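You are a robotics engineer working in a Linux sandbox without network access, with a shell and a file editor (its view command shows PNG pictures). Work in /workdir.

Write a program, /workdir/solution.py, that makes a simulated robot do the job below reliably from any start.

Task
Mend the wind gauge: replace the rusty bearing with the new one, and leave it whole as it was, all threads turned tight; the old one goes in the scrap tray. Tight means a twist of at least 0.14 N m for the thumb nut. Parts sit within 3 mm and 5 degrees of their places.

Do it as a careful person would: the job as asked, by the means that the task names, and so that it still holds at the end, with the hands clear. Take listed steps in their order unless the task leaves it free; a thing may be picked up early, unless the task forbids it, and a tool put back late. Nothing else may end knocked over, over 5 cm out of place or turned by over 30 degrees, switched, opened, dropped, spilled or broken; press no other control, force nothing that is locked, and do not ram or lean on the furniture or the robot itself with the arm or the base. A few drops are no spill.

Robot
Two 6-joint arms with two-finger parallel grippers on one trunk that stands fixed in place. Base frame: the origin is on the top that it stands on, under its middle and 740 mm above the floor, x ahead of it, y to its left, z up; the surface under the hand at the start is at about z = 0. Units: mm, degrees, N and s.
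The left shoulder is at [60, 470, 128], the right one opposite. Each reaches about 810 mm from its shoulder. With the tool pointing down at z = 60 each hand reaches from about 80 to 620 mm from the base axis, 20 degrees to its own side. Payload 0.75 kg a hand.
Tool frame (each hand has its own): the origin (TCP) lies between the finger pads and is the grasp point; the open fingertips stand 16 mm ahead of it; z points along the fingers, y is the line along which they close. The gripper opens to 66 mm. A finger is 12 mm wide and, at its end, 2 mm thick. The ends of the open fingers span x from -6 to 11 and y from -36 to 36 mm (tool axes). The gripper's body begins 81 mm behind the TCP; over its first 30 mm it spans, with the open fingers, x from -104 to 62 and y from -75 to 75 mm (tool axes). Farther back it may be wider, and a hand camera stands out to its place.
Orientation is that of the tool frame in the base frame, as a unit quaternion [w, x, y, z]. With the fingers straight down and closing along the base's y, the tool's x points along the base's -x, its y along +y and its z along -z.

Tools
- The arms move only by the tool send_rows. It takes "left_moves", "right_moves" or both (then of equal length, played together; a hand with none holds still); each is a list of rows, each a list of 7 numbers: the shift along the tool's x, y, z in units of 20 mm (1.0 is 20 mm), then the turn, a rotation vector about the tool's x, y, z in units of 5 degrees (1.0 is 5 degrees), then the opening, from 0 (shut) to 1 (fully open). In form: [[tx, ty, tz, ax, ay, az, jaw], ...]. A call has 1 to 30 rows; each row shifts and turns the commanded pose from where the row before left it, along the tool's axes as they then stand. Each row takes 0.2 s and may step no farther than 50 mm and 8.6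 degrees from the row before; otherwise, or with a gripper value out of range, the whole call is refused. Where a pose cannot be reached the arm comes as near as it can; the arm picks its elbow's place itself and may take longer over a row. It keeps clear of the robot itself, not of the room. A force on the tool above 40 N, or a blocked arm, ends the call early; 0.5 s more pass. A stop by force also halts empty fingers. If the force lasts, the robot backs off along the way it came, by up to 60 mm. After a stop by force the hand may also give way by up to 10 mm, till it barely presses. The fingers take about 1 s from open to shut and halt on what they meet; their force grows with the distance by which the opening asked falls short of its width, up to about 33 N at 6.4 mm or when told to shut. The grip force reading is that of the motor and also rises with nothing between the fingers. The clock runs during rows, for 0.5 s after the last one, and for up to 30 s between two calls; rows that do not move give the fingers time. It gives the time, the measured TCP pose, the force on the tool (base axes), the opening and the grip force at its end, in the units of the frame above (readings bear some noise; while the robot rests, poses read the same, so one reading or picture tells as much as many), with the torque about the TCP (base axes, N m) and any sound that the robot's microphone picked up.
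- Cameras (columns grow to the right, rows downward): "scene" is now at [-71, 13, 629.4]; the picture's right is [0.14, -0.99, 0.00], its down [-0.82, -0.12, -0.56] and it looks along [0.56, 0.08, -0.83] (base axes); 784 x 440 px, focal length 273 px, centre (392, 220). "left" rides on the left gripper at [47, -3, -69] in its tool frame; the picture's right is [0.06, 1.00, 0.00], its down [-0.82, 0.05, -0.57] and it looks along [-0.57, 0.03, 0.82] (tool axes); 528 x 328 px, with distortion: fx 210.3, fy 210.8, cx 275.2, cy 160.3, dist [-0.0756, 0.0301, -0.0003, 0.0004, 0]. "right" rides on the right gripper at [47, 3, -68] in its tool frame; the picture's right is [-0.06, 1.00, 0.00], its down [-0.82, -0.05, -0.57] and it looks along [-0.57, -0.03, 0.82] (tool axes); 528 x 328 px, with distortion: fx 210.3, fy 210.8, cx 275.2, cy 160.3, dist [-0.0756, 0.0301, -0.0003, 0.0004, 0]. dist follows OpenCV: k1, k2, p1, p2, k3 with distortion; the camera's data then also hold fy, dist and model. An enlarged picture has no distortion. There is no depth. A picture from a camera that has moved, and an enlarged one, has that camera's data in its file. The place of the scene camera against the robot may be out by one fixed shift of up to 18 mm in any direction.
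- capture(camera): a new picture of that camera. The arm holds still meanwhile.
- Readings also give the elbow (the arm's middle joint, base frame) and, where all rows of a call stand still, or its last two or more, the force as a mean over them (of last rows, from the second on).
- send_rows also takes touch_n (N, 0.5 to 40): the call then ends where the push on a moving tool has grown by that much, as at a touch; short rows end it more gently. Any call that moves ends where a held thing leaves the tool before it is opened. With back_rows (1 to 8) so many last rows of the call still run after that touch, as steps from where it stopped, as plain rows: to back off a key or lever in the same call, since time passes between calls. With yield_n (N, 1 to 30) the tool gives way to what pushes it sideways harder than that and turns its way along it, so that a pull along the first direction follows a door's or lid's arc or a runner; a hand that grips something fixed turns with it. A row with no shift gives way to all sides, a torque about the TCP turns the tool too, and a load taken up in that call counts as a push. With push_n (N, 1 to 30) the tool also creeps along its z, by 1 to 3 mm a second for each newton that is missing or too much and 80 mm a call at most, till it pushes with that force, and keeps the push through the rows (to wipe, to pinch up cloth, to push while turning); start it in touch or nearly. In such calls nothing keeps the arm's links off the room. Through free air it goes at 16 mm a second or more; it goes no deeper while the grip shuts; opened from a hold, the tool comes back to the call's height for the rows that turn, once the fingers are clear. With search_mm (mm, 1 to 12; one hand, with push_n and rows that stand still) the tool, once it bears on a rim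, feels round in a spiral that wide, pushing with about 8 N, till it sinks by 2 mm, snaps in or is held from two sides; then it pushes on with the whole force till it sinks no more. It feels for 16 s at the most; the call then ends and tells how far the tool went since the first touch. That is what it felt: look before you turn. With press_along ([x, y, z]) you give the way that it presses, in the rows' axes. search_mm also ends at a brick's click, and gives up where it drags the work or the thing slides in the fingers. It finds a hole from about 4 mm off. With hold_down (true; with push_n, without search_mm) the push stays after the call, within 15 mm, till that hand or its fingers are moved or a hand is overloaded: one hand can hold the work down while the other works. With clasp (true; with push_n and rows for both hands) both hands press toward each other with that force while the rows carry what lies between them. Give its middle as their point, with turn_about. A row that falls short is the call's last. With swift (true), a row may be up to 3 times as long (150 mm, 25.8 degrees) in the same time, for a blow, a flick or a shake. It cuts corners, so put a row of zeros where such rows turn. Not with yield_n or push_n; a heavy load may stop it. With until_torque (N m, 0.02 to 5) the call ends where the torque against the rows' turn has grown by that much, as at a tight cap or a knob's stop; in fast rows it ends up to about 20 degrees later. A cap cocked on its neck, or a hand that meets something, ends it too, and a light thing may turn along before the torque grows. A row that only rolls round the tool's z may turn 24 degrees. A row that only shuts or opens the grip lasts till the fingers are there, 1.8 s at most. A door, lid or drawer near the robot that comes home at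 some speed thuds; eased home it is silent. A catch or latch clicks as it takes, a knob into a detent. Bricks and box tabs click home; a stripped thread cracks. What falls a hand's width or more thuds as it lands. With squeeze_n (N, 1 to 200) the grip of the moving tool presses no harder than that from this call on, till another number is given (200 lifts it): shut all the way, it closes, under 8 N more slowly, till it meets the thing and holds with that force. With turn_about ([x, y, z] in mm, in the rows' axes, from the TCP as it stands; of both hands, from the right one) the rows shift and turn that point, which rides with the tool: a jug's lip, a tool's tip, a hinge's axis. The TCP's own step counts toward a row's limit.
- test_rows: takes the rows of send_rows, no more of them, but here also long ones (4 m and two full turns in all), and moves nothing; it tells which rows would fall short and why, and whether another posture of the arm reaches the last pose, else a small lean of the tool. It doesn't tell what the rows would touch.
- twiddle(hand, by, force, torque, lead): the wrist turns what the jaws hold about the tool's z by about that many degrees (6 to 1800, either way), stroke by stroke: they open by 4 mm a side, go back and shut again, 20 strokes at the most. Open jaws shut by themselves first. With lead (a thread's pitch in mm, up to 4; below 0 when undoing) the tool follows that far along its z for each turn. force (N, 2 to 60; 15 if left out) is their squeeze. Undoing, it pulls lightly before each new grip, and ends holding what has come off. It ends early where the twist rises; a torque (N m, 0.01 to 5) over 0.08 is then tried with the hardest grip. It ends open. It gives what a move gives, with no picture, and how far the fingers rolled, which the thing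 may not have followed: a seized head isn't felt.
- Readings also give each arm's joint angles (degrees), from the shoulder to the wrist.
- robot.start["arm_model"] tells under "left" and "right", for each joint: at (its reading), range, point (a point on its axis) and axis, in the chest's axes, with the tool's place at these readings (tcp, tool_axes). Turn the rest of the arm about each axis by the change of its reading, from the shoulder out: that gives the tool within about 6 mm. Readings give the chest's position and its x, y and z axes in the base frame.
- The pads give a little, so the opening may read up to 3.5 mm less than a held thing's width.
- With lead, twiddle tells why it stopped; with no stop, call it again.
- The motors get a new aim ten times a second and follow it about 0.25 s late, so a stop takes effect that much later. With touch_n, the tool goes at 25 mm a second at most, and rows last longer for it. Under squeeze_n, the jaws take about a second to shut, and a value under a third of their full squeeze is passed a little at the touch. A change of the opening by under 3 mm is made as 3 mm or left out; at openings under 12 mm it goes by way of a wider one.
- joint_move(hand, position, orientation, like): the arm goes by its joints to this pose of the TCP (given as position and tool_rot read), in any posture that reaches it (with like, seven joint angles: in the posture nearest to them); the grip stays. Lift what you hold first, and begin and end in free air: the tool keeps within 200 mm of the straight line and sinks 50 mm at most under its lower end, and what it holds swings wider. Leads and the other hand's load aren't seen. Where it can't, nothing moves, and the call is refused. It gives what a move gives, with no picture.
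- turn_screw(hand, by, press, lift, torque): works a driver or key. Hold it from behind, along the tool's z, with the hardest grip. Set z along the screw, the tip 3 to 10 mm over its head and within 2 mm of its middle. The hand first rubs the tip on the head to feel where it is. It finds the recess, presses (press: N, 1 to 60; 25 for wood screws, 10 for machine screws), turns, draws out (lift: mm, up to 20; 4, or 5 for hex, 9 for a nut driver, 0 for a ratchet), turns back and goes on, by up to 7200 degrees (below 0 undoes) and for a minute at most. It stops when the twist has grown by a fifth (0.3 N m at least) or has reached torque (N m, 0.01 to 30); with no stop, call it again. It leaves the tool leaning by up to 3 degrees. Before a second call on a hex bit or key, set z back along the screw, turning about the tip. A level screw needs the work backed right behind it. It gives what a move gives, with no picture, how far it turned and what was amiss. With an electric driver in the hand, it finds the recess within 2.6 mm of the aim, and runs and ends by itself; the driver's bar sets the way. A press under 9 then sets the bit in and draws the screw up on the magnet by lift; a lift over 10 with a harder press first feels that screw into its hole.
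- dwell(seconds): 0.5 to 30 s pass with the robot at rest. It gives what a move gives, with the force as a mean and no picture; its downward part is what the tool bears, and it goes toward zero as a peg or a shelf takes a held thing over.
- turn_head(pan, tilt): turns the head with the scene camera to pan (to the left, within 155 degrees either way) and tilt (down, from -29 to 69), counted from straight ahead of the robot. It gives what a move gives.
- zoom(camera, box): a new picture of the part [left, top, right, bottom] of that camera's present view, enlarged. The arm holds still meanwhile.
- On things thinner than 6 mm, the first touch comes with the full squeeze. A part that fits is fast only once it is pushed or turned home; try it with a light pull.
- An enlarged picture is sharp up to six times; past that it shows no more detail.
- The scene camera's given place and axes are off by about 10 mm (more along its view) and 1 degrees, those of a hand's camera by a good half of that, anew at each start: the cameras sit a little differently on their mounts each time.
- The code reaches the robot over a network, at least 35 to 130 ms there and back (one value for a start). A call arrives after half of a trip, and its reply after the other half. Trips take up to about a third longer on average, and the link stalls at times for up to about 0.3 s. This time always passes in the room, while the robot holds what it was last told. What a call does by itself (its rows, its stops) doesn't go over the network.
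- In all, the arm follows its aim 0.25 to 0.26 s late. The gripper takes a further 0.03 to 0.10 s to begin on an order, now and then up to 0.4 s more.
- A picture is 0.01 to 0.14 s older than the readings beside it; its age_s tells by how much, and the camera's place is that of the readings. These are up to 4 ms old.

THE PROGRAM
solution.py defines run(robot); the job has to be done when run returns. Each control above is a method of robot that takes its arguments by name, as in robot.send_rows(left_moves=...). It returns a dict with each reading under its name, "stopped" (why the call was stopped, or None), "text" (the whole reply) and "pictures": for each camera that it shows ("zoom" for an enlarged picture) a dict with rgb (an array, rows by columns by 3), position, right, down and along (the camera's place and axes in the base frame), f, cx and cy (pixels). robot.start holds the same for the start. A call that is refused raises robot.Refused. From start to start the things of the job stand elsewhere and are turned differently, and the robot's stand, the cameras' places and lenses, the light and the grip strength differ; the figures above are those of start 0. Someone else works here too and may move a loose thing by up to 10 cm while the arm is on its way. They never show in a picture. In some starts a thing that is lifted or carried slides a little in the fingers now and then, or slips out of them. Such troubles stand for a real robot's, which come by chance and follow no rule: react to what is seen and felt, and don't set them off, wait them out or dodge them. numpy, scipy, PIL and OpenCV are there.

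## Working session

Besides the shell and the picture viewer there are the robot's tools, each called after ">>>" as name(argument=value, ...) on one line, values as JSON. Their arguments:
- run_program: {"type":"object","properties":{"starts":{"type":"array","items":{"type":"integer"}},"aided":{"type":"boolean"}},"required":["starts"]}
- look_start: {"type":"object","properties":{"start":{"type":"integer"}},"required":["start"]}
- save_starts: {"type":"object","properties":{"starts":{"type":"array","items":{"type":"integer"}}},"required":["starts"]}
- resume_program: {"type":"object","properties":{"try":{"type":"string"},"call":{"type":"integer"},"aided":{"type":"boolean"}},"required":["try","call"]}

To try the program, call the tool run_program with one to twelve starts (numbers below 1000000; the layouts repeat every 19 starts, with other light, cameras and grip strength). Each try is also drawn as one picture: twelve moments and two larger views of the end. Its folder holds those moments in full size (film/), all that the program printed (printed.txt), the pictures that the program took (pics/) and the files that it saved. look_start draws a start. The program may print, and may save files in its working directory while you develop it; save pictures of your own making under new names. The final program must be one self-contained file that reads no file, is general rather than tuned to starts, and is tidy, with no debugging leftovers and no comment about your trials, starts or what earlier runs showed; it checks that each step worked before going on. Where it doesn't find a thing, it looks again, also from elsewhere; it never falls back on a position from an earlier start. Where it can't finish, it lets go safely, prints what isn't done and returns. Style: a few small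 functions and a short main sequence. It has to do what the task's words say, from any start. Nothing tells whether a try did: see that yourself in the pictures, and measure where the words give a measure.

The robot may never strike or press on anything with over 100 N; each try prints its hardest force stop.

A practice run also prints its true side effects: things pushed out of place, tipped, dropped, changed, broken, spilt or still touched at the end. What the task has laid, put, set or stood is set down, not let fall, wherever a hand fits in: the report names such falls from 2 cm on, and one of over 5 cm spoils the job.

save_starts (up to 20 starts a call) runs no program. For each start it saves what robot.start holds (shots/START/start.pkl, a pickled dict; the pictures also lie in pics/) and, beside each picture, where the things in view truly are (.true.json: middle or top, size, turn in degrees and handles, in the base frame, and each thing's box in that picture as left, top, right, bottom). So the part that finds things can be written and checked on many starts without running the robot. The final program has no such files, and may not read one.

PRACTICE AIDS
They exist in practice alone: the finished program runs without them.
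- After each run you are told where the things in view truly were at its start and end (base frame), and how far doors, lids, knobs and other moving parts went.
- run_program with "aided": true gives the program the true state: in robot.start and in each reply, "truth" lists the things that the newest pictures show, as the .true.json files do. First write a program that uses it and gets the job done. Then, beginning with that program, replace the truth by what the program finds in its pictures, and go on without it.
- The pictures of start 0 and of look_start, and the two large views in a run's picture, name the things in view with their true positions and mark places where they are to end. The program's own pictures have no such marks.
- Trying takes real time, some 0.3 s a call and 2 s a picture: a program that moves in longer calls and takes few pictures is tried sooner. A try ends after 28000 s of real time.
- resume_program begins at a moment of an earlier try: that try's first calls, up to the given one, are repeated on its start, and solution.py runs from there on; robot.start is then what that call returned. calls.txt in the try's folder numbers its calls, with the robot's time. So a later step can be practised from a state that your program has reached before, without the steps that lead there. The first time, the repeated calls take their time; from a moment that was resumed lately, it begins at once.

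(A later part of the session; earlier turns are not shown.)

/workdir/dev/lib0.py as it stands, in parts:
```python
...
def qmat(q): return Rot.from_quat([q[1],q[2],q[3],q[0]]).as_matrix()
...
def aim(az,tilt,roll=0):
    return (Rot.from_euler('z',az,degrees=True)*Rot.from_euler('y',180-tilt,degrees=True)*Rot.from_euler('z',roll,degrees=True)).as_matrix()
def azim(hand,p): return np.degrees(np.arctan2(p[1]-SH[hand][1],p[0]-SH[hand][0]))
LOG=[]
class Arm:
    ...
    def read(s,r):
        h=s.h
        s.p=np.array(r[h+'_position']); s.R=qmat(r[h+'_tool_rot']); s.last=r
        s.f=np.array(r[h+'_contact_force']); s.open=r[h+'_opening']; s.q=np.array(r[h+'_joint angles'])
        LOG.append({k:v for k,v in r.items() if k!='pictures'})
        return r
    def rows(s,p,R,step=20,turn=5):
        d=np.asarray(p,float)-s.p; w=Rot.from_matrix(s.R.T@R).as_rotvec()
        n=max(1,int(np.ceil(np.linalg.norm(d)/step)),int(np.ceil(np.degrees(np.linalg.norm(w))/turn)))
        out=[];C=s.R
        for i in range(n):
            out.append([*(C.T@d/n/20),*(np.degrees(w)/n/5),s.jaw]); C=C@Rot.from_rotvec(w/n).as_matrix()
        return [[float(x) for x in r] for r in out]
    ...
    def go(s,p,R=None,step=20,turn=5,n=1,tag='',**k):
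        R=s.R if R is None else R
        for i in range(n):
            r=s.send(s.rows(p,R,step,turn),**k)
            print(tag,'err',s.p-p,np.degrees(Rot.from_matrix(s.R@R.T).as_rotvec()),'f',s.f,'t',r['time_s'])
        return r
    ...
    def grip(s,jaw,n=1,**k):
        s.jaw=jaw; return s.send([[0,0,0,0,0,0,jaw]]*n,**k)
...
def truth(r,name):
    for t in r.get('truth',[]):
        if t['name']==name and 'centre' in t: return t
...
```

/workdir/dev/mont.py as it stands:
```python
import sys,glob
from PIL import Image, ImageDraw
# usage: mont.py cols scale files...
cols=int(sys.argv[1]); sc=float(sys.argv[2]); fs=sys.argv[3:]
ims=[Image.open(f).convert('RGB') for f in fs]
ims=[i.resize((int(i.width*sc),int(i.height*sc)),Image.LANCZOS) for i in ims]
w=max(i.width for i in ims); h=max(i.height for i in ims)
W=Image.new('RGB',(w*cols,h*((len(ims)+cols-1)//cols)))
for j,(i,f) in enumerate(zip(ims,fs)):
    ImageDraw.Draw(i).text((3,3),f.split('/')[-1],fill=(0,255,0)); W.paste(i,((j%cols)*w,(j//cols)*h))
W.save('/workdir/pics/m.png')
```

View /workdir/pics/m.png

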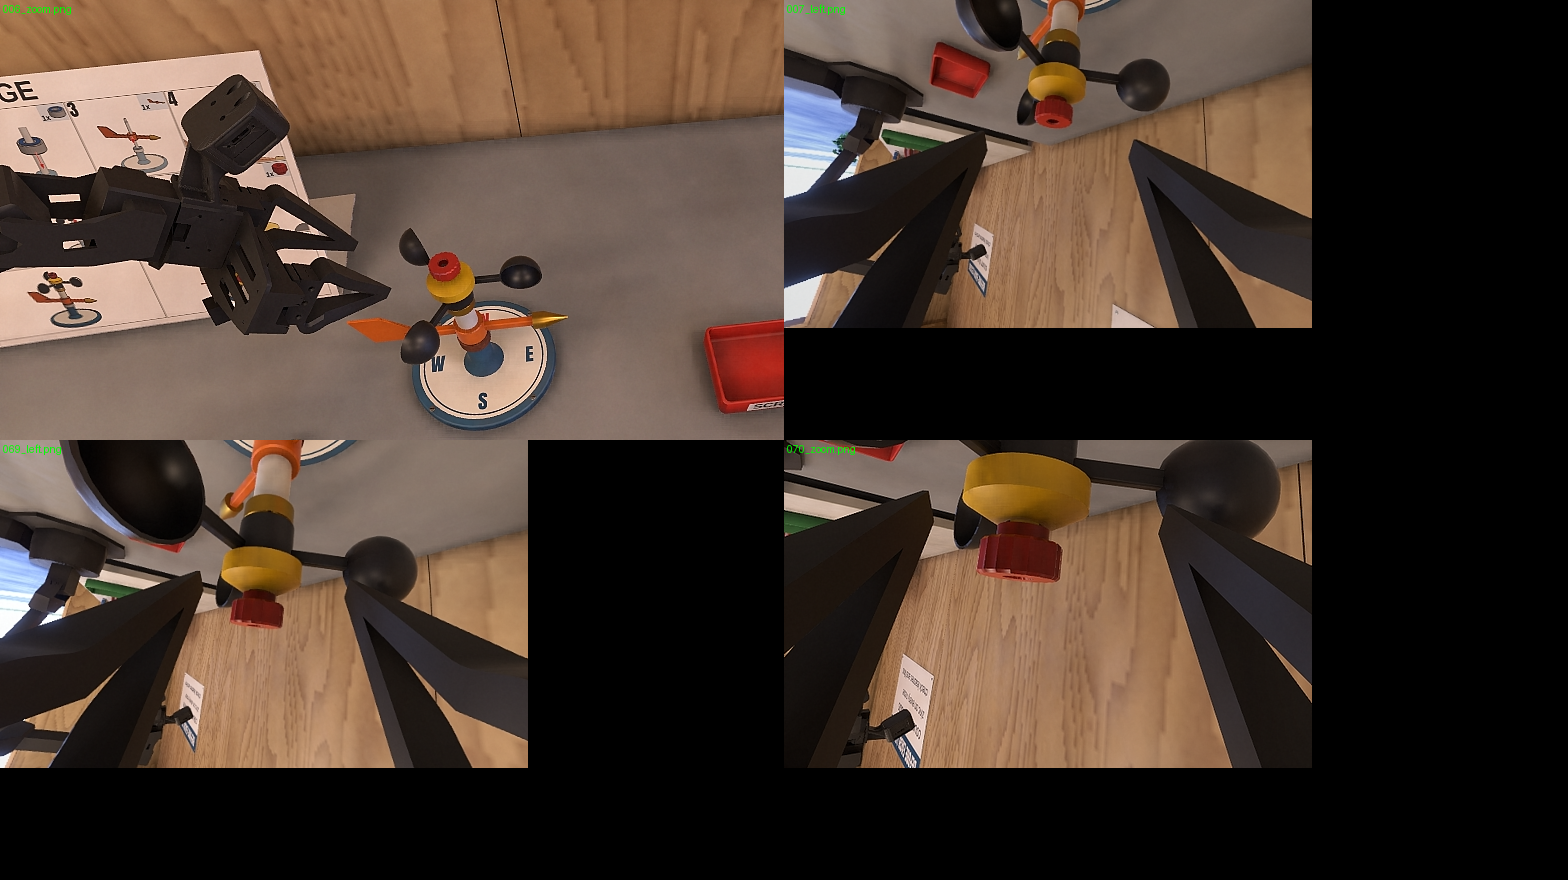

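```bash
cd /workdir; cat >> dev/lib0.py <<'EOF'
PICS=[]
def snap(robot,arm,box=None,tag=''):
    if box is None: p=robot.capture(camera=arm.h)['pictures'][arm.h]
    else: p=robot.zoom(camera=arm.h,box=box)['pictures']['zoom']
    PICS.append(dict(pic=p,hand=arm.h,p=arm.p.copy(),R=arm.R.copy(),q=arm.q.copy(),open=arm.open,tag=tag,box=box,f=arm.f.copy()))
    return p
def dump():
    pickle.dump(LOG,open('log.pkl','wb')); pickle.dump(PICS,open('pics.pkl','wb'))
def uv(az): return np.array([np.cos(np.radians(az)),np.sin(np.radians(az)),0])
EOF
cat > dev/e2.py <<'EOF'
def run(robot):
    L=Arm(robot,'left'); Rr=Arm(robot,'right'); sc=robot.start['pictures']['scene']
    G=np.array(truth(robot.start,'thumb nut')['centre']); G[2]=0
    A=Rr; az=azim('right',G); u=uv(az)
    A.go(G-u*160+[0,0,290],aim(az,55),step=30)
    for d,z in ((130,230),(130,190),(130,150),(150,130)):
        A.go(G-u*d+[0,0,z],aim(az,55)); snap(robot,A); snap(robot,A,[190,40,360,280])
    A.go(G-u*150+[0,0,260],aim(az,45))
    for d,z,t in ((60,260,45),(30,250,45),(100,270,30),(150,270,10),(160,200,20),(200,120,35),(200,200,35),(120,300,20)):
        A.go(G-u*d+[0,0,z],aim(az,t)); snap(robot,A)
    for j in (1,0.6,0.4,0.2,0):
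        A.grip(j,2); snap(robot,A,[170,90,380,220],'jaw'); print(A.open)
    A.grip(1)
    A.go([300,-470,324],aim(0,0),step=40)
    A=L; az=azim('left',G); u=uv(az)
    for d,z,t,da in ((60,260,45,0),(20,250,45,0),(-10,260,30,0),(0,250,0,0),(-30,280,0,0),(-60,290,0,0),(-20,270,10,30),(30,270,20,-30),(60,270,30,30),(100,270,30,0),(130,250,10,0),(140,200,20,0),(150,170,35,0),(100,280,45,-20),(100,280,45,20)):
        A.go(G-uv(az+da)*d+[0,0,z],aim(az+da,t)); snap(robot,A)
    A.go(G+[0,0,240],aim(az,0)); snap(robot,A); snap(robot,A,[170,0,380,130])
    for j in (1,0.6,0.4,0.2,0):
        A.grip(j,2); snap(robot,A,[170,90,380,220],'jaw'); print(A.open)
    dump()
EOF
cat dev/lib0.py dev/e2.py > solution.py
```

```text
(no output)
```

>>> run_program(starts=[4], aided=true)

```text
start 4: the program ran to its end; ended at 77 s after 85 calls; force stops 0; side effects: none; picture: runs/004_start4/film.png
truly, at the start (base frame, mm): new bearing middle [185.0, 314.0, 7.0], turned -170.0 degrees; wind vane middle [276.0, 116.0, 97.0], turned -90.0 degrees; long spacer middle [276.0, 110.0, 114.0], turned -90.0 degrees; brass bush middle [276.0, 110.0, 136.0], turned -90.0 degrees; cup rotor middle [274.0, 95.0, 162.0], turned -90.0 degrees; rain hood middle [276.0, 110.0, 174.0], turned -90.0 degrees; thumb nut middle [276.0, 110.0, 192.0], turned -90.0 degrees; rusty bearing middle [276.0, 110.0, 67.0], turned -90.0 degrees; scrap tray top [226.0, -220.0, 4.0], turned -90.0 degrees; leaflet middle [478.0, 513.0, 133.0], turned -87.0 degrees; scrap tray middle [226.0, -220.0, 15.0], turned -90.0 degrees
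truly, at the end (base frame, mm): new bearing middle [185.0, 314.0, 7.0], turned -170.0 degrees; wind vane middle [276.0, 116.0, 97.0], turned -90.0 degrees; long spacer middle [276.0, 110.0, 114.0], turned -90.0 degrees; brass bush middle [276.0, 110.0, 136.0], turned -90.0 degrees; cup rotor middle [274.0, 95.0, 162.0], turned -90.0 degrees; rain hood middle [276.0, 110.0, 174.0], turned -90.0 degrees; thumb nut middle [276.0, 110.0, 192.0], turned -90.0 degrees; rusty bearing middle [276.0, 110.0, 67.0], turned -90.0 degrees; scrap tray top [226.0, -220.0, 4.0], turned -90.0 degrees; scrap tray middle [226.0, -220.0, 15.0], turned -90.0 degrees
 err [  0.14  -3.86 -10.  ] [-1.65  0.16 -0.5 ] f [-2.1 -6.4 -3.6] t 4.2
 err [0.47 4.73 9.1 ] [ 0.8  -0.7   0.49] f [-1.2  0.7  4.1] t 5.7
 err [ 0.27 -0.17  0.5 ] [ 0.13 -0.16 -0.13] f [-1.   0.5  3.4] t 7.1
 err [ 1.67 -0.87 -0.8 ] [-0.03 -0.02 -0.35] f [-0.2  1.7  4. ] t 8.5
 err [-2.25  1.67 -8.  ] [-1.2   0.47  0.35] f [ 3.1  8.2 -2.7] t 9.7
 err [-2.35 -3.83 -5.1 ] [-0.53 -0.04  0.53] f [ 0.4 -0.5 -4.5] t 11.9
 err [ 1.44 -3.07  9.5 ] [ 0.56 -0.08 -0.28] f [ -3.5 -10.5  -4.8] t 13.5
 err [ 1.97 -0.39 -1.8 ] [ 0.07 -0.11 -0.44] f [ -2.5 -11.   -3. ] t 14.6
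 err [  0.6    5.21 -10.2 ] [-0.83  0.64  0.06] f [ 0.3  0.9 -5. ] t 16.1
 err [-1.15 -3.33 11.1 ] [ 1.27 -0.59  0.19] f [ -4.1 -10.5  -6.8] t 17.6
 err [ 0.44  3.74 -4.6 ] [-0.84  0.36  0.04] f [3.  9.8 1.3] t 19.3
 err [-0.8   1.52  2.  ] [ 0.22 -0.05 -0.42] f [ 4.2  8.5 -2. ] t 21.0
 err [-1.8  -3.98 -6.1 ] [0.04 0.1  0.31] f [-0.7 -0.4 -4.8] t 22.6
 err [ 2.18 -2.25  9.7 ] [ 0.58 -0.22 -0.03] f [ -4.1 -12.   -7.7] t 24.8
66.0
40.0
26.0
13.0
0.0
 err [-2.7 -0.3 -3. ] [1.03 0.34 0.11] f [-5.8  1.  -5.9] t 36.6
 err [ 2.47  1.75 -1.3 ] [0.49 0.05 0.79] f [ 4.4 -6.2  4.3] t 40.2
 err [-3.61  3.55 -3.  ] [ 0.59  0.16 -0.34] f [-2.1  6.6 -3.2] t 41.5
 err [ 0.96 -1.03  0.8 ] [-0.45 -0.48 -0.58] f [-4.5  9.1 -6.9] t 43.0
 err [ 0.7 -2.2  2. ] [-0.1   0.06 -0.04] f [-5.6 10.8 -6.6] t 45.1
 err [ 0.07  0.02 -0.5 ] [-0.04  0.16 -0.04] f [-6.8 13.1 -9.2] t 46.2
 err [ 0.73 -0.65  1.  ] [ 0.17  0.3  -0.04] f [-6.3 12.1 -8.7] t 47.3
 err [ 1.91 -3.69 -3.3 ] [0.49 0.16 0.13] f [  7.6 -11.5   5.1] t 49.4
 err [-4.5 -1.2  1.3] [-0.68 -0.18 -0.11] f [ 5.3 -7.2  4.7] t 52.9
 err [2.56 2.38 4.2 ] [-0.5  -0.41  0.04] f [ 2.4 -1.4  3.1] t 56.2
 err [-2.55 -1.05 -0.7 ] [ 0.4  -0.02  0.24] f [ 1.9 -6.3  3.5] t 58.3
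 err [-2.92  3.23 -3.9 ] [-0.35  0.03 -0.44] f [-5.4  4.2 -5.8] t 59.8
 err [ 3.83 -2.05  2.2 ] [ 0.44  0.16 -0.06] f [ 2.  -7.7  2.8] t 61.1
 err [-1.03  0.08  1.6 ] [-0.22  0.09  0.04] f [ 1.  -5.5  3.3] t 62.6
 err [-2.08  3.23 -3.3 ] [0.21 0.04 0.54] f [-6.4  1.9 -5.4] t 64.8
 err [ 9.87  6.62 -1.8 ] [ 0.11 -0.36 -5.12] f [ 1.3  6.1 -4.5] t 67.1
 err [-4.  -3.3  3.9] [-0.01 -0.26 -0.3 ] f [-5.7  9.2 -7.4] t 69.8
66.0
40.0
26.0
13.0
0.0
```

```bash
cd /workdir; d=$(ls -d runs/* | tail -1); ls $d $d/pics | grep -v json | tr '\n' ' '
```

```text
runs/004_start4: calls.txt film film.png log.pkl pics pics.pkl printed.txt solution.py  runs/004_start4/pics: 000_left.png 000_right.png 000_scene.png 004_right.png 005_zoom.png 007_right.png 008_zoom.png 010_right.png 011_zoom.png 013_right.png 014_zoom.png 018_right.png 020_right.png 022_right.png 025_right.png 027_right.png 029_right.png 031_right.png 034_right.png 036_zoom.png 038_zoom.png 041_zoom.png 043_zoom.png 045_zoom.png 050_left.png 052_left.png 055_left.png 057_left.png 059_left.png 061_left.png 064_left.png 066_left.png 069_left.png 071_left.png 073_left.png 075_left.png 078_left.png 080_left.png 082_left.png 085_left.png 086_zoom.png 088_zoom.png 090_zoom.png 092_zoom.png 095_zoom.png 097_zoom.png 
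```

```bash
cd /workdir; d=runs/004_start4/pics; python3 dev/mont.py 3 1 $d/005_zoom.png $d/008_zoom.png $d/011_zoom.png $d/014_zoom.png $d/029_right.png $d/057_left.png $d/086_zoom.png $d/088_zoom.png $d/092_zoom.png $d/097_zoom.png $d/036_zoom.png $d/045_zoom.png
```

```text
(no output)
```

View /workdir/pics/m.png

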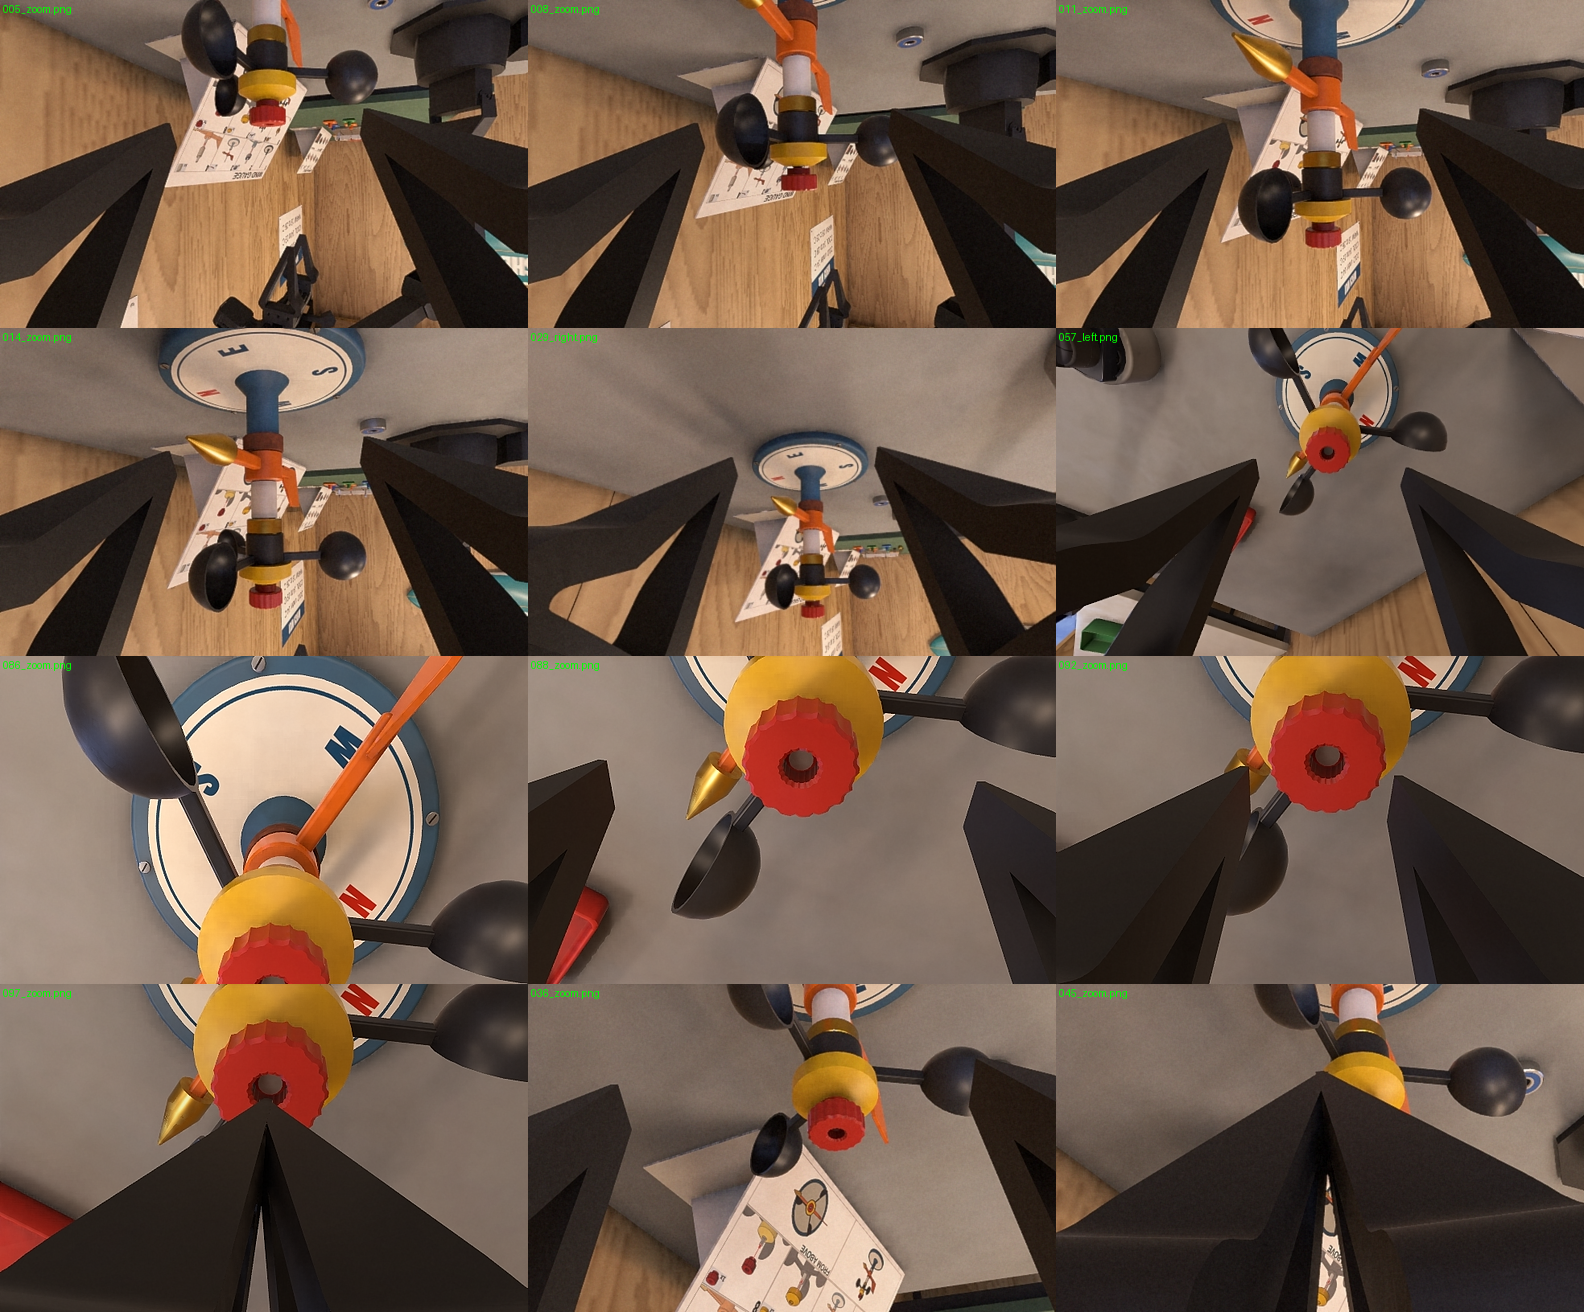

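```bash
cd /workdir; cat > dev/kin.py <<'EOF'
import numpy as np
from scipy.spatial.transform import Rotation as Rot
J6=[0,1,3,4,5,6]
def rv(w): return Rot.from_rotvec(w).as_matrix()
class Kin:
    def __init__(s,start,hand):
        m=start['arm_model'][hand]; c=np.array(start['chest position'])
        s.q0=np.radians(m['at'])[J6]; s.pt=np.array(m['point'])[J6]+c
        ax=np.array(m['axis'])[J6]; s.ax=ax/np.linalg.norm(ax,axis=1)[:,None]
        s.p0=np.array(m['tcp'])+c; s.R0=Rot.from_matrix(np.array(m['tool_axes']).T).as_matrix()
    def fk(s,q,jac=False):
        R=np.eye(3); t=np.zeros(3); A=[];P=[]
        for i in range(6):
            A.append(R@s.ax[i]); P.append(R@s.pt[i]+t)
            Ri=rv(s.ax[i]*(q[i]-s.q0[i])); t=t+R@(s.pt[i]-Ri@s.pt[i]); R=R@Ri
        p=R@s.p0+t; R=R@s.R0
        if not jac: return p,R
        A=np.array(A);P=np.array(P)
        return p,R,np.vstack([np.cross(A,p-P).T,A.T]),A,P
    def ik(s,p,R,q):
        q=np.array(q,float)
        for i in range(30):
            a,B,J,_,_=s.fk(q,True)
            e=np.r_[p-a,Rot.from_matrix(R@B.T).as_rotvec()*200]; J=J*np.array([1,1,1,200,200,200])[:,None]
            d=np.linalg.solve(J.T@J+1e-2*np.eye(6),J.T@e); q+=d*min(1,0.3/np.abs(d).max()) if np.abs(d).max()>0 else 0
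            if np.abs(e).max()<1e-3: break
        return q
EOF
python3 - <<'EOF'
import sys; sys.path.insert(0,'dev')
from kin import *; from lib0 import *
import pickle
log=pickle.load(open('runs/004_start4/log.pkl','rb'))
for h in ('left','right'):
    K=Kin(log[0],h); o=[]
    for r in log:
        q=np.radians(r[h+'_joint angles'])[J6]; p,R=K.fk(q)
        o.append(np.r_[p-r[h+'_position'],np.degrees(Rot.from_matrix(R@qmat(r[h+'_tool_rot']).T).as_rotvec())])
    o=np.array(o); print(h,o.mean(0),o.std(0),np.abs(o).max(0))
    print([np.linalg.norm(K.pt[i+1]-K.pt[i]) for i in range(5)],np.linalg.norm(K.p0-K.pt[4]))
    print(K.fk(np.zeros(6),True))
P=pickle.load(open('runs/004_start4/pics.pkl','rb'))
for e in P[::4]:
    c=e['pic']; print(e['hand'],e['R'].T@(c['position']-e['p']),np.degrees(Rot.from_matrix(e['R'].T@np.array([c['right'],c['down'],c['along']]).T).as_rotvec()),c['f'],c['cx'],c['cy'],c.get('fy'),c.get('dist'),e['box'])
EOF
cat > dev/e3.py <<'EOF'
ROWS=[]
def run(robot):
    L=Arm(robot,'left'); Rr=Arm(robot,'right')
    G=np.array(truth(robot.start,'thumb nut')['centre']); G[2]=0
    rng=np.random.default_rng(0)
    for A in (Rr,L):
        az=azim(A.h,G); u=uv(az)
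        send=A.send
        def logged(rows,**k):
            r=send(rows,**k); ROWS.append((A.h,rows,k,len(LOG)-1)); return r
        A.send=logged
        A.go(G-u*100+[0,0,280],aim(az,45),step=30)
        for i in range(45):
            s=[15,5,2][i//15]
            if i%2==0: d=rng.normal(size=6)*s*np.array([1,1,1,.25,.25,.25])
            else: d=-d*rng.uniform(0.3,1.3)
            n=int(rng.choice([2,2,5])) if s>5 else int(rng.choice([1,1,4]))
            row=[*(d[:3]/20/n),*(d[3:]/5/n),1.0]
            A.send([[float(x) for x in row]]*n)
            if i%5==4: A.send([[0,0,0,0,0,0,1.0]]*5)
        A.go([300,-470 if A.h=='right' else 470,324],aim(0,0),step=40)
    dump(); pickle.dump(ROWS,open('rows.pkl','wb'))
EOF
cat dev/lib0.py dev/e3.py > solution.py
```

```text
left [-0.08  0.   -0.    0.   -0.01  0.01] [0.25 0.17 0.31 0.05 0.06 0.05] [0.73 0.42 0.7  0.14 0.1  0.14]
[np.float64(48.0), np.float64(305.9265598146065), np.float64(199.97089788266695), np.float64(100.09850148728502), np.float64(104.72124903762362)] 199.73727744214392
(array([119.44, 469.89, 927.88]), array([[ 1.,  0., -0.],
       [-0.,  1.,  0.],
       [ 0., -0.,  1.]]), array([[ -0.01, 799.88, 499.81,   0.04, 199.74,  -0.04],
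       [-59.64,   0.03,   0.02,   0.03,   0.01,   0.1 ],
       [ -0.  , -59.64,  -0.1 ,  -0.  ,  -0.01,   0.  ],
       [  0.  ,  -0.  ,  -0.  ,  -0.  ,  -0.  ,  -0.  ],
       [  0.  ,   1.  ,   1.  ,   0.  ,   1.  ,  -0.  ],
       [ -1.  ,   0.  ,  -0.  ,  -1.  ,  -0.  ,  -1.  ]]), array([[ 0.,  0., -1.],
       [-0.,  1.,  0.],
       [-0.,  1., -0.],
       [-0.,  0., -1.],
       [-0.,  1., -0.],
       [-0., -0., -1.]]), array([[ 59.8 , 469.9 ,  80.  ],
       [ 59.8 , 469.9 , 128.  ],
       [119.35, 469.92, 428.08],
       [119.44, 469.86, 628.05],
       [119.43, 469.9 , 728.14],
       [119.52, 469.93, 832.87]]))
right [-0.16 -0.03 -0.   -0.02 -0.02 -0.01] [0.24 0.17 0.29 0.06 0.06 0.06] [0.67 0.43 0.76 0.14 0.14 0.15]
[np.float64(48.0), np.float64(305.9278673151565), np.float64(200.01912408567335), np.float64(99.93002551785925), np.float64(104.71380042764181)] 199.7256368121028
(array([ 119.2 , -470.05,  927.75]), array([[ 1., -0., -0.],
       [ 0.,  1., -0.],
       [ 0.,  0.,  1.]]), array([[ -0.05, 799.75, 499.67,  -0.08, 199.73,  -0.  ],
       [ 59.4 ,   0.02,   0.01,  -0.21,   0.01,  -0.1 ],
       [  0.  , -59.4 ,   0.14,  -0.  ,   0.18,   0.  ],
       [  0.  ,  -0.  ,  -0.  ,  -0.  ,  -0.  ,  -0.  ],
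       [  0.  ,   1.  ,   1.  ,   0.  ,   1.  ,   0.  ],
       [  1.  ,   0.  ,  -0.  ,   1.  ,  -0.  ,   1.  ]]), array([[ 0.,  0.,  1.],
       [-0.,  1.,  0.],
       [-0.,  1., -0.],
       [-0.,  0.,  1.],
       [-0.,  1., -0.],
       [-0.,  0.,  1.]]), array([[  59.8 , -470.1 ,   80.  ],
       [  59.8 , -470.1 ,  128.  ],
       [ 119.35, -470.09,  428.08],
       [ 119.42, -470.13,  628.1 ],
       [ 119.39, -470.05,  728.03],
       [ 119.31, -470.05,  832.74]]))
right [ 47.65   2.49 -68.52] [-26.99 -28.43  90.12] 210.3 275.2 160.3 210.8 [-0.08  0.03 -0.    0.    0.  ] None
right [ 47.84   2.07 -68.26] [-26.99 -28.49  90.22] 210.3 275.2 160.3 210.8 [-0.08  0.03 -0.    0.    0.  ] None
right [ 47.1    2.14 -68.43] [-26.8  -28.44  90.29] 210.3 275.2 160.3 210.8 [-0.08  0.03 -0.    0.    0.  ] None
right [ 47.77   2.11 -67.86] [-27.06 -28.58  90.18] 210.3 275.2 160.3 210.8 [-0.08  0.03 -0.    0.    0.  ] None
right [ 47.46   2.23 -68.11] [-26.94 -28.47  90.17] 516.0 264.6 177.4 None None [170, 90, 380, 220]
right [ 47.3    2.46 -68.31] [-26.97 -28.46  90.17] 516.0 264.6 177.4 None None [170, 90, 380, 220]
left [ 46.85  -2.55 -68.64] [-28.08 -26.41  83.5 ] 210.3 275.2 160.3 210.8 [-0.08  0.03 -0.    0.    0.  ] None
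left [ 47.23  -2.54 -68.4 ] [-28.12 -26.35  83.54] 210.3 275.2 160.3 210.8 [-0.08  0.03 -0.    0.    0.  ] None
left [ 47.27  -2.35 -68.36] [-28.09 -26.57  83.5 ] 210.3 275.2 160.3 210.8 [-0.08  0.03 -0.    0.    0.  ] None
left [ 46.6   -2.35 -68.93] [-27.94 -26.32  83.55] 210.3 275.2 160.3 210.8 [-0.08  0.03 -0.    0.    0.  ] None
left [ 46.66  -2.56 -68.55] [-28.02 -26.38  83.6 ] 516.0 264.6 177.4 None None [170, 90, 380, 220]
```

>>> run_program(starts=[4,16], aided=true)

```text
start 4: the program ran to its end; ended at 144 s after 112 calls; force stops 0; side effects: none; picture: runs/005_start4/film.png
truly, at the start (base frame, mm): new bearing middle [185.0, 314.0, 7.0], turned -170.0 degrees; wind vane middle [276.0, 116.0, 97.0], turned -90.0 degrees; long spacer middle [276.0, 110.0, 114.0], turned -90.0 degrees; brass bush middle [276.0, 110.0, 136.0], turned -90.0 degrees; cup rotor middle [274.0, 95.0, 162.0], turned -90.0 degrees; rain hood middle [276.0, 110.0, 174.0], turned -90.0 degrees; thumb nut middle [276.0, 110.0, 192.0], turned -90.0 degrees; rusty bearing middle [276.0, 110.0, 67.0], turned -90.0 degrees; scrap tray top [226.0, -220.0, 4.0], turned -90.0 degrees; leaflet middle [478.0, 513.0, 133.0], turned -87.0 degrees; scrap tray middle [226.0, -220.0, 15.0], turned -90.0 degrees
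truly, at the end (base frame, mm): new bearing middle [185.0, 314.0, 7.0], turned -170.0 degrees; wind vane middle [276.0, 116.0, 97.0], turned -90.0 degrees; long spacer middle [276.0, 110.0, 114.0], turned -90.0 degrees; brass bush middle [276.0, 110.0, 136.0], turned -90.0 degrees; cup rotor middle [274.0, 95.0, 162.0], turned -90.0 degrees; rain hood middle [276.0, 110.0, 174.0], turned -90.0 degrees; thumb nut middle [276.0, 110.0, 192.0], turned -90.0 degrees; rusty bearing middle [276.0, 110.0, 67.0], turned -90.0 degrees; scrap tray top [226.0, -220.0, 4.0], turned -90.0 degrees; leaflet middle [478.0, 513.0, 133.0], turned -87.0 degrees; scrap tray middle [226.0, -220.0, 15.0], turned -90.0 degrees
 err [  1.    -4.49 -10.5 ] [-1.63 -0.09 -0.38] f [-2.5 -8.1 -3.9] t 4.0
 err [-1.2  0.  -3.8] [ 1.6   0.34 -0.11] f [-5.5  0.9 -5.7] t 72.4
 err [ 2.65  1.95 -0.2 ] [ 0.24 -0.27  0.62] f [ 3.1 -5.1  4.9] t 76.0
 err [-2.1 -1.1 -1. ] [-1.15  0.23 -0.46] f [-6.8 -1.2 -7.7] t 143.7

start 16: the program ran to its end; ended at 143 s after 112 calls; force stops 0; side effects: none; picture: runs/005_start16/film.png
truly, at the start (base frame, mm): new bearing middle [129.0, 256.0, 7.0], turned -90.0 degrees; wind vane middle [226.0, 16.0, 97.0], turned -90.0 degrees; long spacer middle [226.0, 10.0, 114.0], turned -90.0 degrees; brass bush middle [226.0, 10.0, 136.0], turned -90.0 degrees; cup rotor middle [224.0, -5.0, 162.0], turned -90.0 degrees; rain hood middle [226.0, 10.0, 174.0], turned -90.0 degrees; thumb nut middle [226.0, 10.0, 192.0], turned -90.0 degrees; rusty bearing middle [226.0, 10.0, 67.0], turned -90.0 degrees; scrap tray top [176.0, -320.0, 4.0], turned -90.0 degrees; leaflet middle [440.0, 367.0, 133.0], turned -94.0 degrees; scrap tray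 middle [176.0, -320.0, 15.0], turned -90.0 degrees
truly, at the end (base frame, mm): new bearing middle [129.0, 256.0, 7.0], turned -90.0 degrees; wind vane middle [226.0, 16.0, 97.0], turned -90.0 degrees; long spacer middle [226.0, 10.0, 114.0], turned -90.0 degrees; brass bush middle [226.0, 10.0, 136.0], turned -90.0 degrees; cup rotor middle [224.0, -5.0, 162.0], turned -90.0 degrees; rain hood middle [226.0, 10.0, 174.0], turned -90.0 degrees; thumb nut middle [226.0, 10.0, 192.0], turned -90.0 degrees; rusty bearing middle [226.0, 10.0, 67.0], turned -90.0 degrees; scrap tray top [176.0, -320.0, 4.0], turned -90.0 degrees; leaflet middle [440.0, 367.0, 133.0], turned -94.0 degrees; scrap tray middle [176.0, -320.0, 15.0], turned -90.0 degrees
 err [ 2.48 -4.39 -8.7 ] [-1.3  -0.08 -0.43] f [-0.9 -6.3 -3.7] t 4.0
 err [-2.   1.  -3.2] [ 1.03  0.34 -0.11] f [-5.1  1.2 -7. ] t 71.7
 err [ 2.14  2.54 -1.7 ] [ 0.59 -0.36  0.53] f [0.5 0.8 3.5] t 75.6
 err [-1.  -1.3 -2.2] [-1.95  0.23 -0.23] f [-4.5 -1.5 -6.9] t 142.8
```

```bash
cd /workdir; ls runs
```

```text
002_start0
003_start4
004_start4
005_start16
005_start4
```

```bash
cd /workdir; cat > dev/a3.py <<'EOF'
import sys; sys.path.insert(0,'dev')
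from kin import *; from lib0 import *
import pickle, matplotlib; matplotlib.use('Agg'); import matplotlib.pyplot as plt
fig,ax=plt.subplots(6,4,figsize=(20,12))
for a,run in enumerate(['005_start4','005_start16']):
  log=pickle.load(open(f'runs/{run}/log.pkl','rb')); rows=pickle.load(open(f'runs/{run}/rows.pkl','rb'))
  for b,h in enumerate(('left','right')):
    K=Kin(log[0],h); p,R=K.p0.copy(),K.R0.copy(); qc=K.q0.copy(); QC=[];Q=[];T=[]
    for hh,rs,k,i in rows:
        if hh!=h: continue
        for r in rs:
            p=p+R@np.array(r[:3])*20; R=R@rv(np.radians(np.array(r[3:6])*5))
        r=log[i]; q=np.radians(r[h+'_joint angles'])[J6]; qc=K.ik(p,R,q)
        J=K.fk(q,True)[2]; tau=J[:3].T@np.array(r[h+'_contact_force'])/1000+J[3:].T@np.array(r[h+'_wrist_torque'])
        QC.append(qc);Q.append(q);T.append(tau)
    QC=np.degrees(QC)[:-1];Q=np.degrees(Q)[:-1];T=np.array(T)[:-1]
    for j in range(6):
        x=ax[j,a*2+b]; x.plot(QC[:,j]-Q[:,j],'.-'); x.plot(np.r_[0,np.clip(np.diff(Q[:,j]),-1,1)],'r.'); x.grid()
        e=QC[:,j]-Q[:,j]; c=np.polyfit(e,T[:,j],1); x.plot((T[:,j]-c[1])/c[0],'g+'); x.set_title(f'{run} {h} j{j} k={c[0]*57.3:.1f} off={c[1]:.2f}',fontsize=9)
plt.tight_layout(); plt.savefig('pics/m.png',dpi=80)
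EOF
python3 dev/a3.py
```

```text
Traceback (most recent call last):
  File "/workdir/dev/a3.py", line 3, in <module>
    import pickle, matplotlib; matplotlib.use('Agg'); import matplotlib.pyplot as plt
    ^^^^^^^^^^^^^^^^^^^^^^^^^
ModuleNotFoundError: No module named 'matplotlib'
```

View /workdir/pics/m.png

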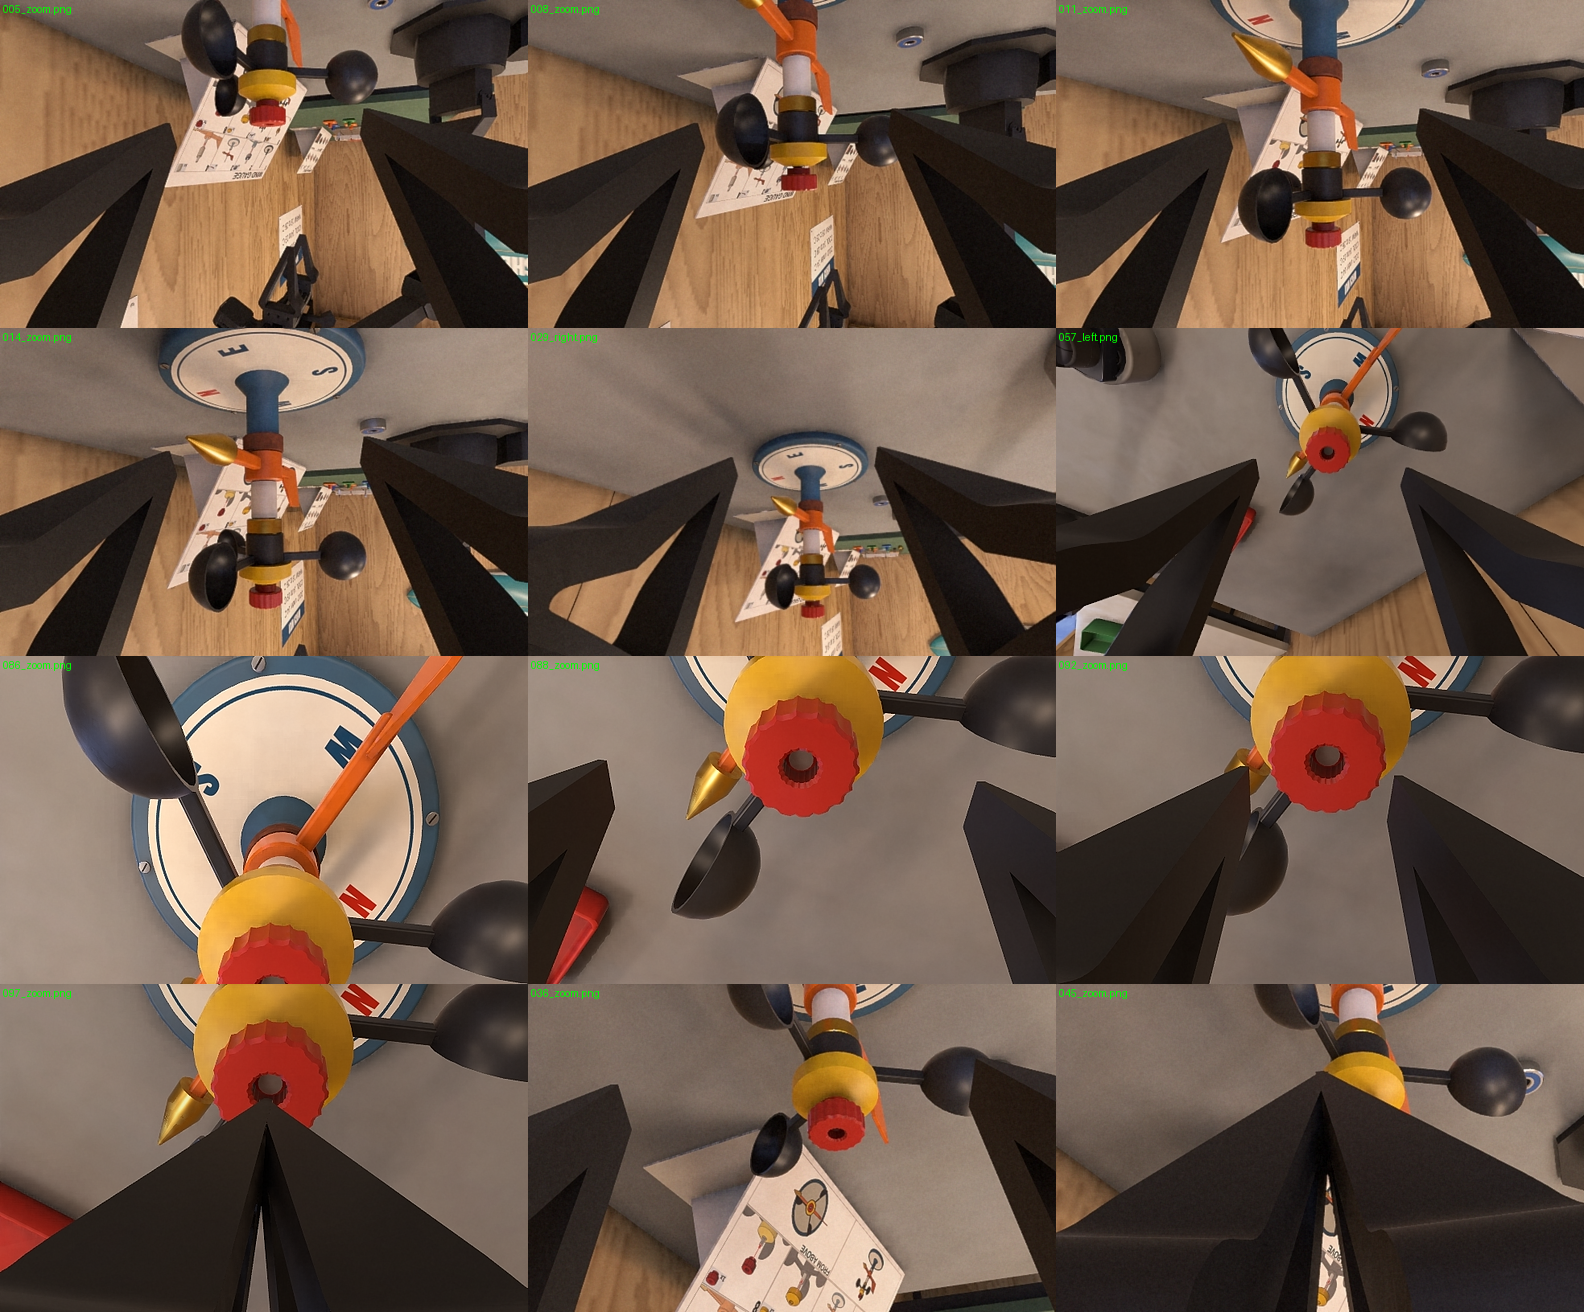

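```bash
cd /workdir; cat > dev/plot.py <<'EOF'
import numpy as np, cv2
COL=[(200,0,0),(0,0,220),(0,160,0),(0,140,200),(160,0,160)]
def panel(series,title='',w=400,h=150,xy=False,lim=None):
    im=np.full((h,w,3),255,np.uint8)
    if not xy: series=[(np.arange(len(s)),s) for s in series]
    X=np.concatenate([s[0] for s in series]); Y=np.concatenate([s[1] for s in series])
    x0,x1=X.min(),X.max()+1e-9; y0,y1=lim or (Y.min(),Y.max()+1e-9)
    f=lambda x,y:(int(5+(x-x0)/(x1-x0)*(w-10)),int(h-5-(y-y0)/(y1-y0)*(h-20)))
    cv2.line(im,f(x0,0),f(x1,0),(200,200,200))
    for k,(x,y) in enumerate(series):
        P=[f(a,b) for a,b in zip(x,y)]
        for p in P: cv2.circle(im,p,2,COL[k%5],-1)
        if not xy and k==0: cv2.polylines(im,[np.array(P)],False,COL[0])
    cv2.putText(im,f'{title} y[{y0:.2f},{y1:.2f}]'+(f' x[{x0:.1f},{x1:.1f}]' if xy else ''),(3,11),0,0.38,(0,0,0)); cv2.rectangle(im,(0,0),(w-1,h-1),(0,0,0))
    return im
def grid(ps,cols,f='/workdir/pics/m.png'):
    ps=list(ps)
    while len(ps)%cols: ps.append(np.zeros_like(ps[0]))
    cv2.imwrite(f,np.vstack([np.hstack(ps[i:i+cols]) for i in range(0,len(ps),cols)]))
EOF
cat > dev/a3.py <<'EOF'
import sys; sys.path.insert(0,'dev')
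from kin import *; from lib0 import *; from plot import *
import pickle
PS={}
for a,run in enumerate(['005_start4','005_start16']):
  log=pickle.load(open(f'runs/{run}/log.pkl','rb')); rows=pickle.load(open(f'runs/{run}/rows.pkl','rb'))
  for b,h in enumerate(('left','right')):
    K=Kin(log[0],h); p,R=K.p0.copy(),K.R0.copy(); qc=K.q0.copy(); QC=[];Q=[];T=[]
    for hh,rs,k,i in rows:
        if hh!=h: continue
        for r in rs:
            p=p+R@np.array(r[:3])*20; R=R@rv(np.radians(np.array(r[3:6])*5))
        r=log[i]; q=np.radians(r[h+'_joint angles'])[J6]; qc=K.ik(p,R,q)
        J=K.fk(q,True)[2]; tau=J[:3].T@np.array(r[h+'_contact_force'])/1000+J[3:].T@np.array(r[h+'_wrist_torque'])
        QC.append(qc);Q.append(q);T.append(tau)
    QC=np.degrees(QC)[:-1];Q=np.degrees(Q)[:-1];T=np.array(T)[:-1]
    for j in range(6):
        e=QC[:,j]-Q[:,j]; c=np.polyfit(e,T[:,j],1)
        PS[j,a*2+b]=panel([e,np.r_[0,np.clip(np.diff(Q[:,j]),-.5,.5)],(T[:,j]-c[1])/c[0]],f'{run[4:]} {h} j{j} k={c[0]*57.3:.1f} off={c[1]:.2f}')
grid([PS[k] for k in sorted(PS)],4)
EOF
python3 dev/a3.py
```

```text
(no output)
```

View /workdir/pics/m.png

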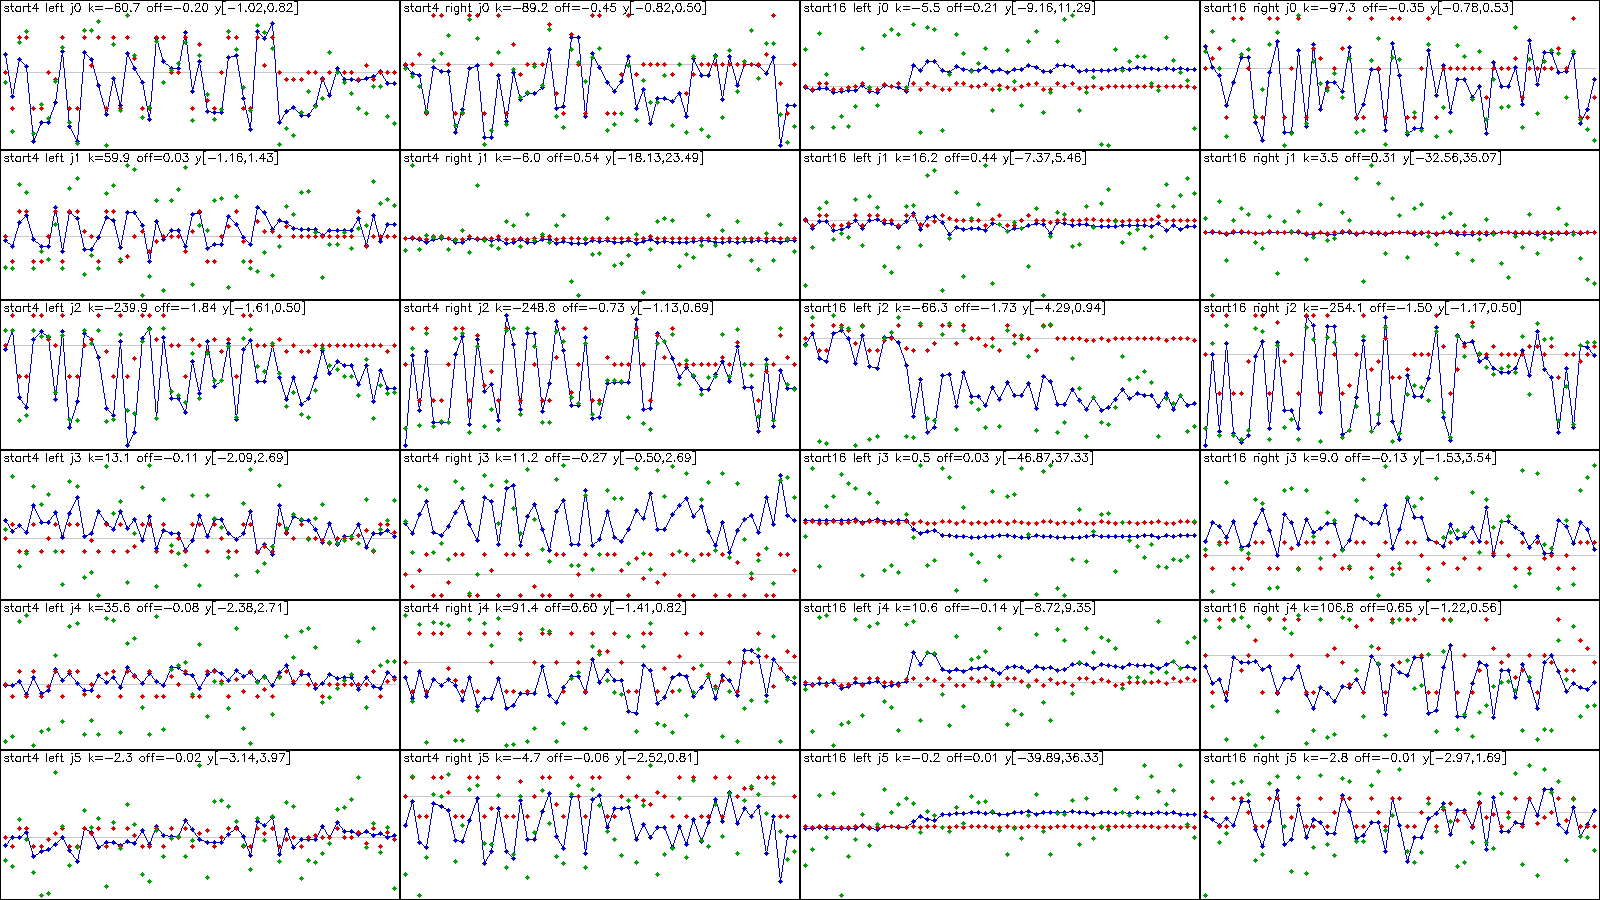

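```bash
cd /workdir; python3 - <<'EOF'
import cv2,numpy as np
a=cv2.imread('runs/004_start4/pics/014_zoom.png')[::-1,::-1][30:328,150:390]
b=cv2.imread('runs/004_start4/pics/011_zoom.png')[::-1,::-1][60:328,150:390]
c=cv2.imread('runs/003_start4/pics/070_zoom.png')[::-1,::-1][170:328,170:390]
o=np.zeros((298*3,700*3-300,3),np.uint8); x=0
for i in (a,b[:,40:200],c[:,60:200]):
    i=cv2.resize(i,None,fx=3,fy=3,interpolation=cv2.INTER_CUBIC); o[:i.shape[0],x:x+i.shape[1]]=i; x+=i.shape[1]
cv2.imwrite('pics/m.png',(255*(o[:,:x]/255.)**0.7).astype(np.uint8))
EOF
```

```text
(no output)
```

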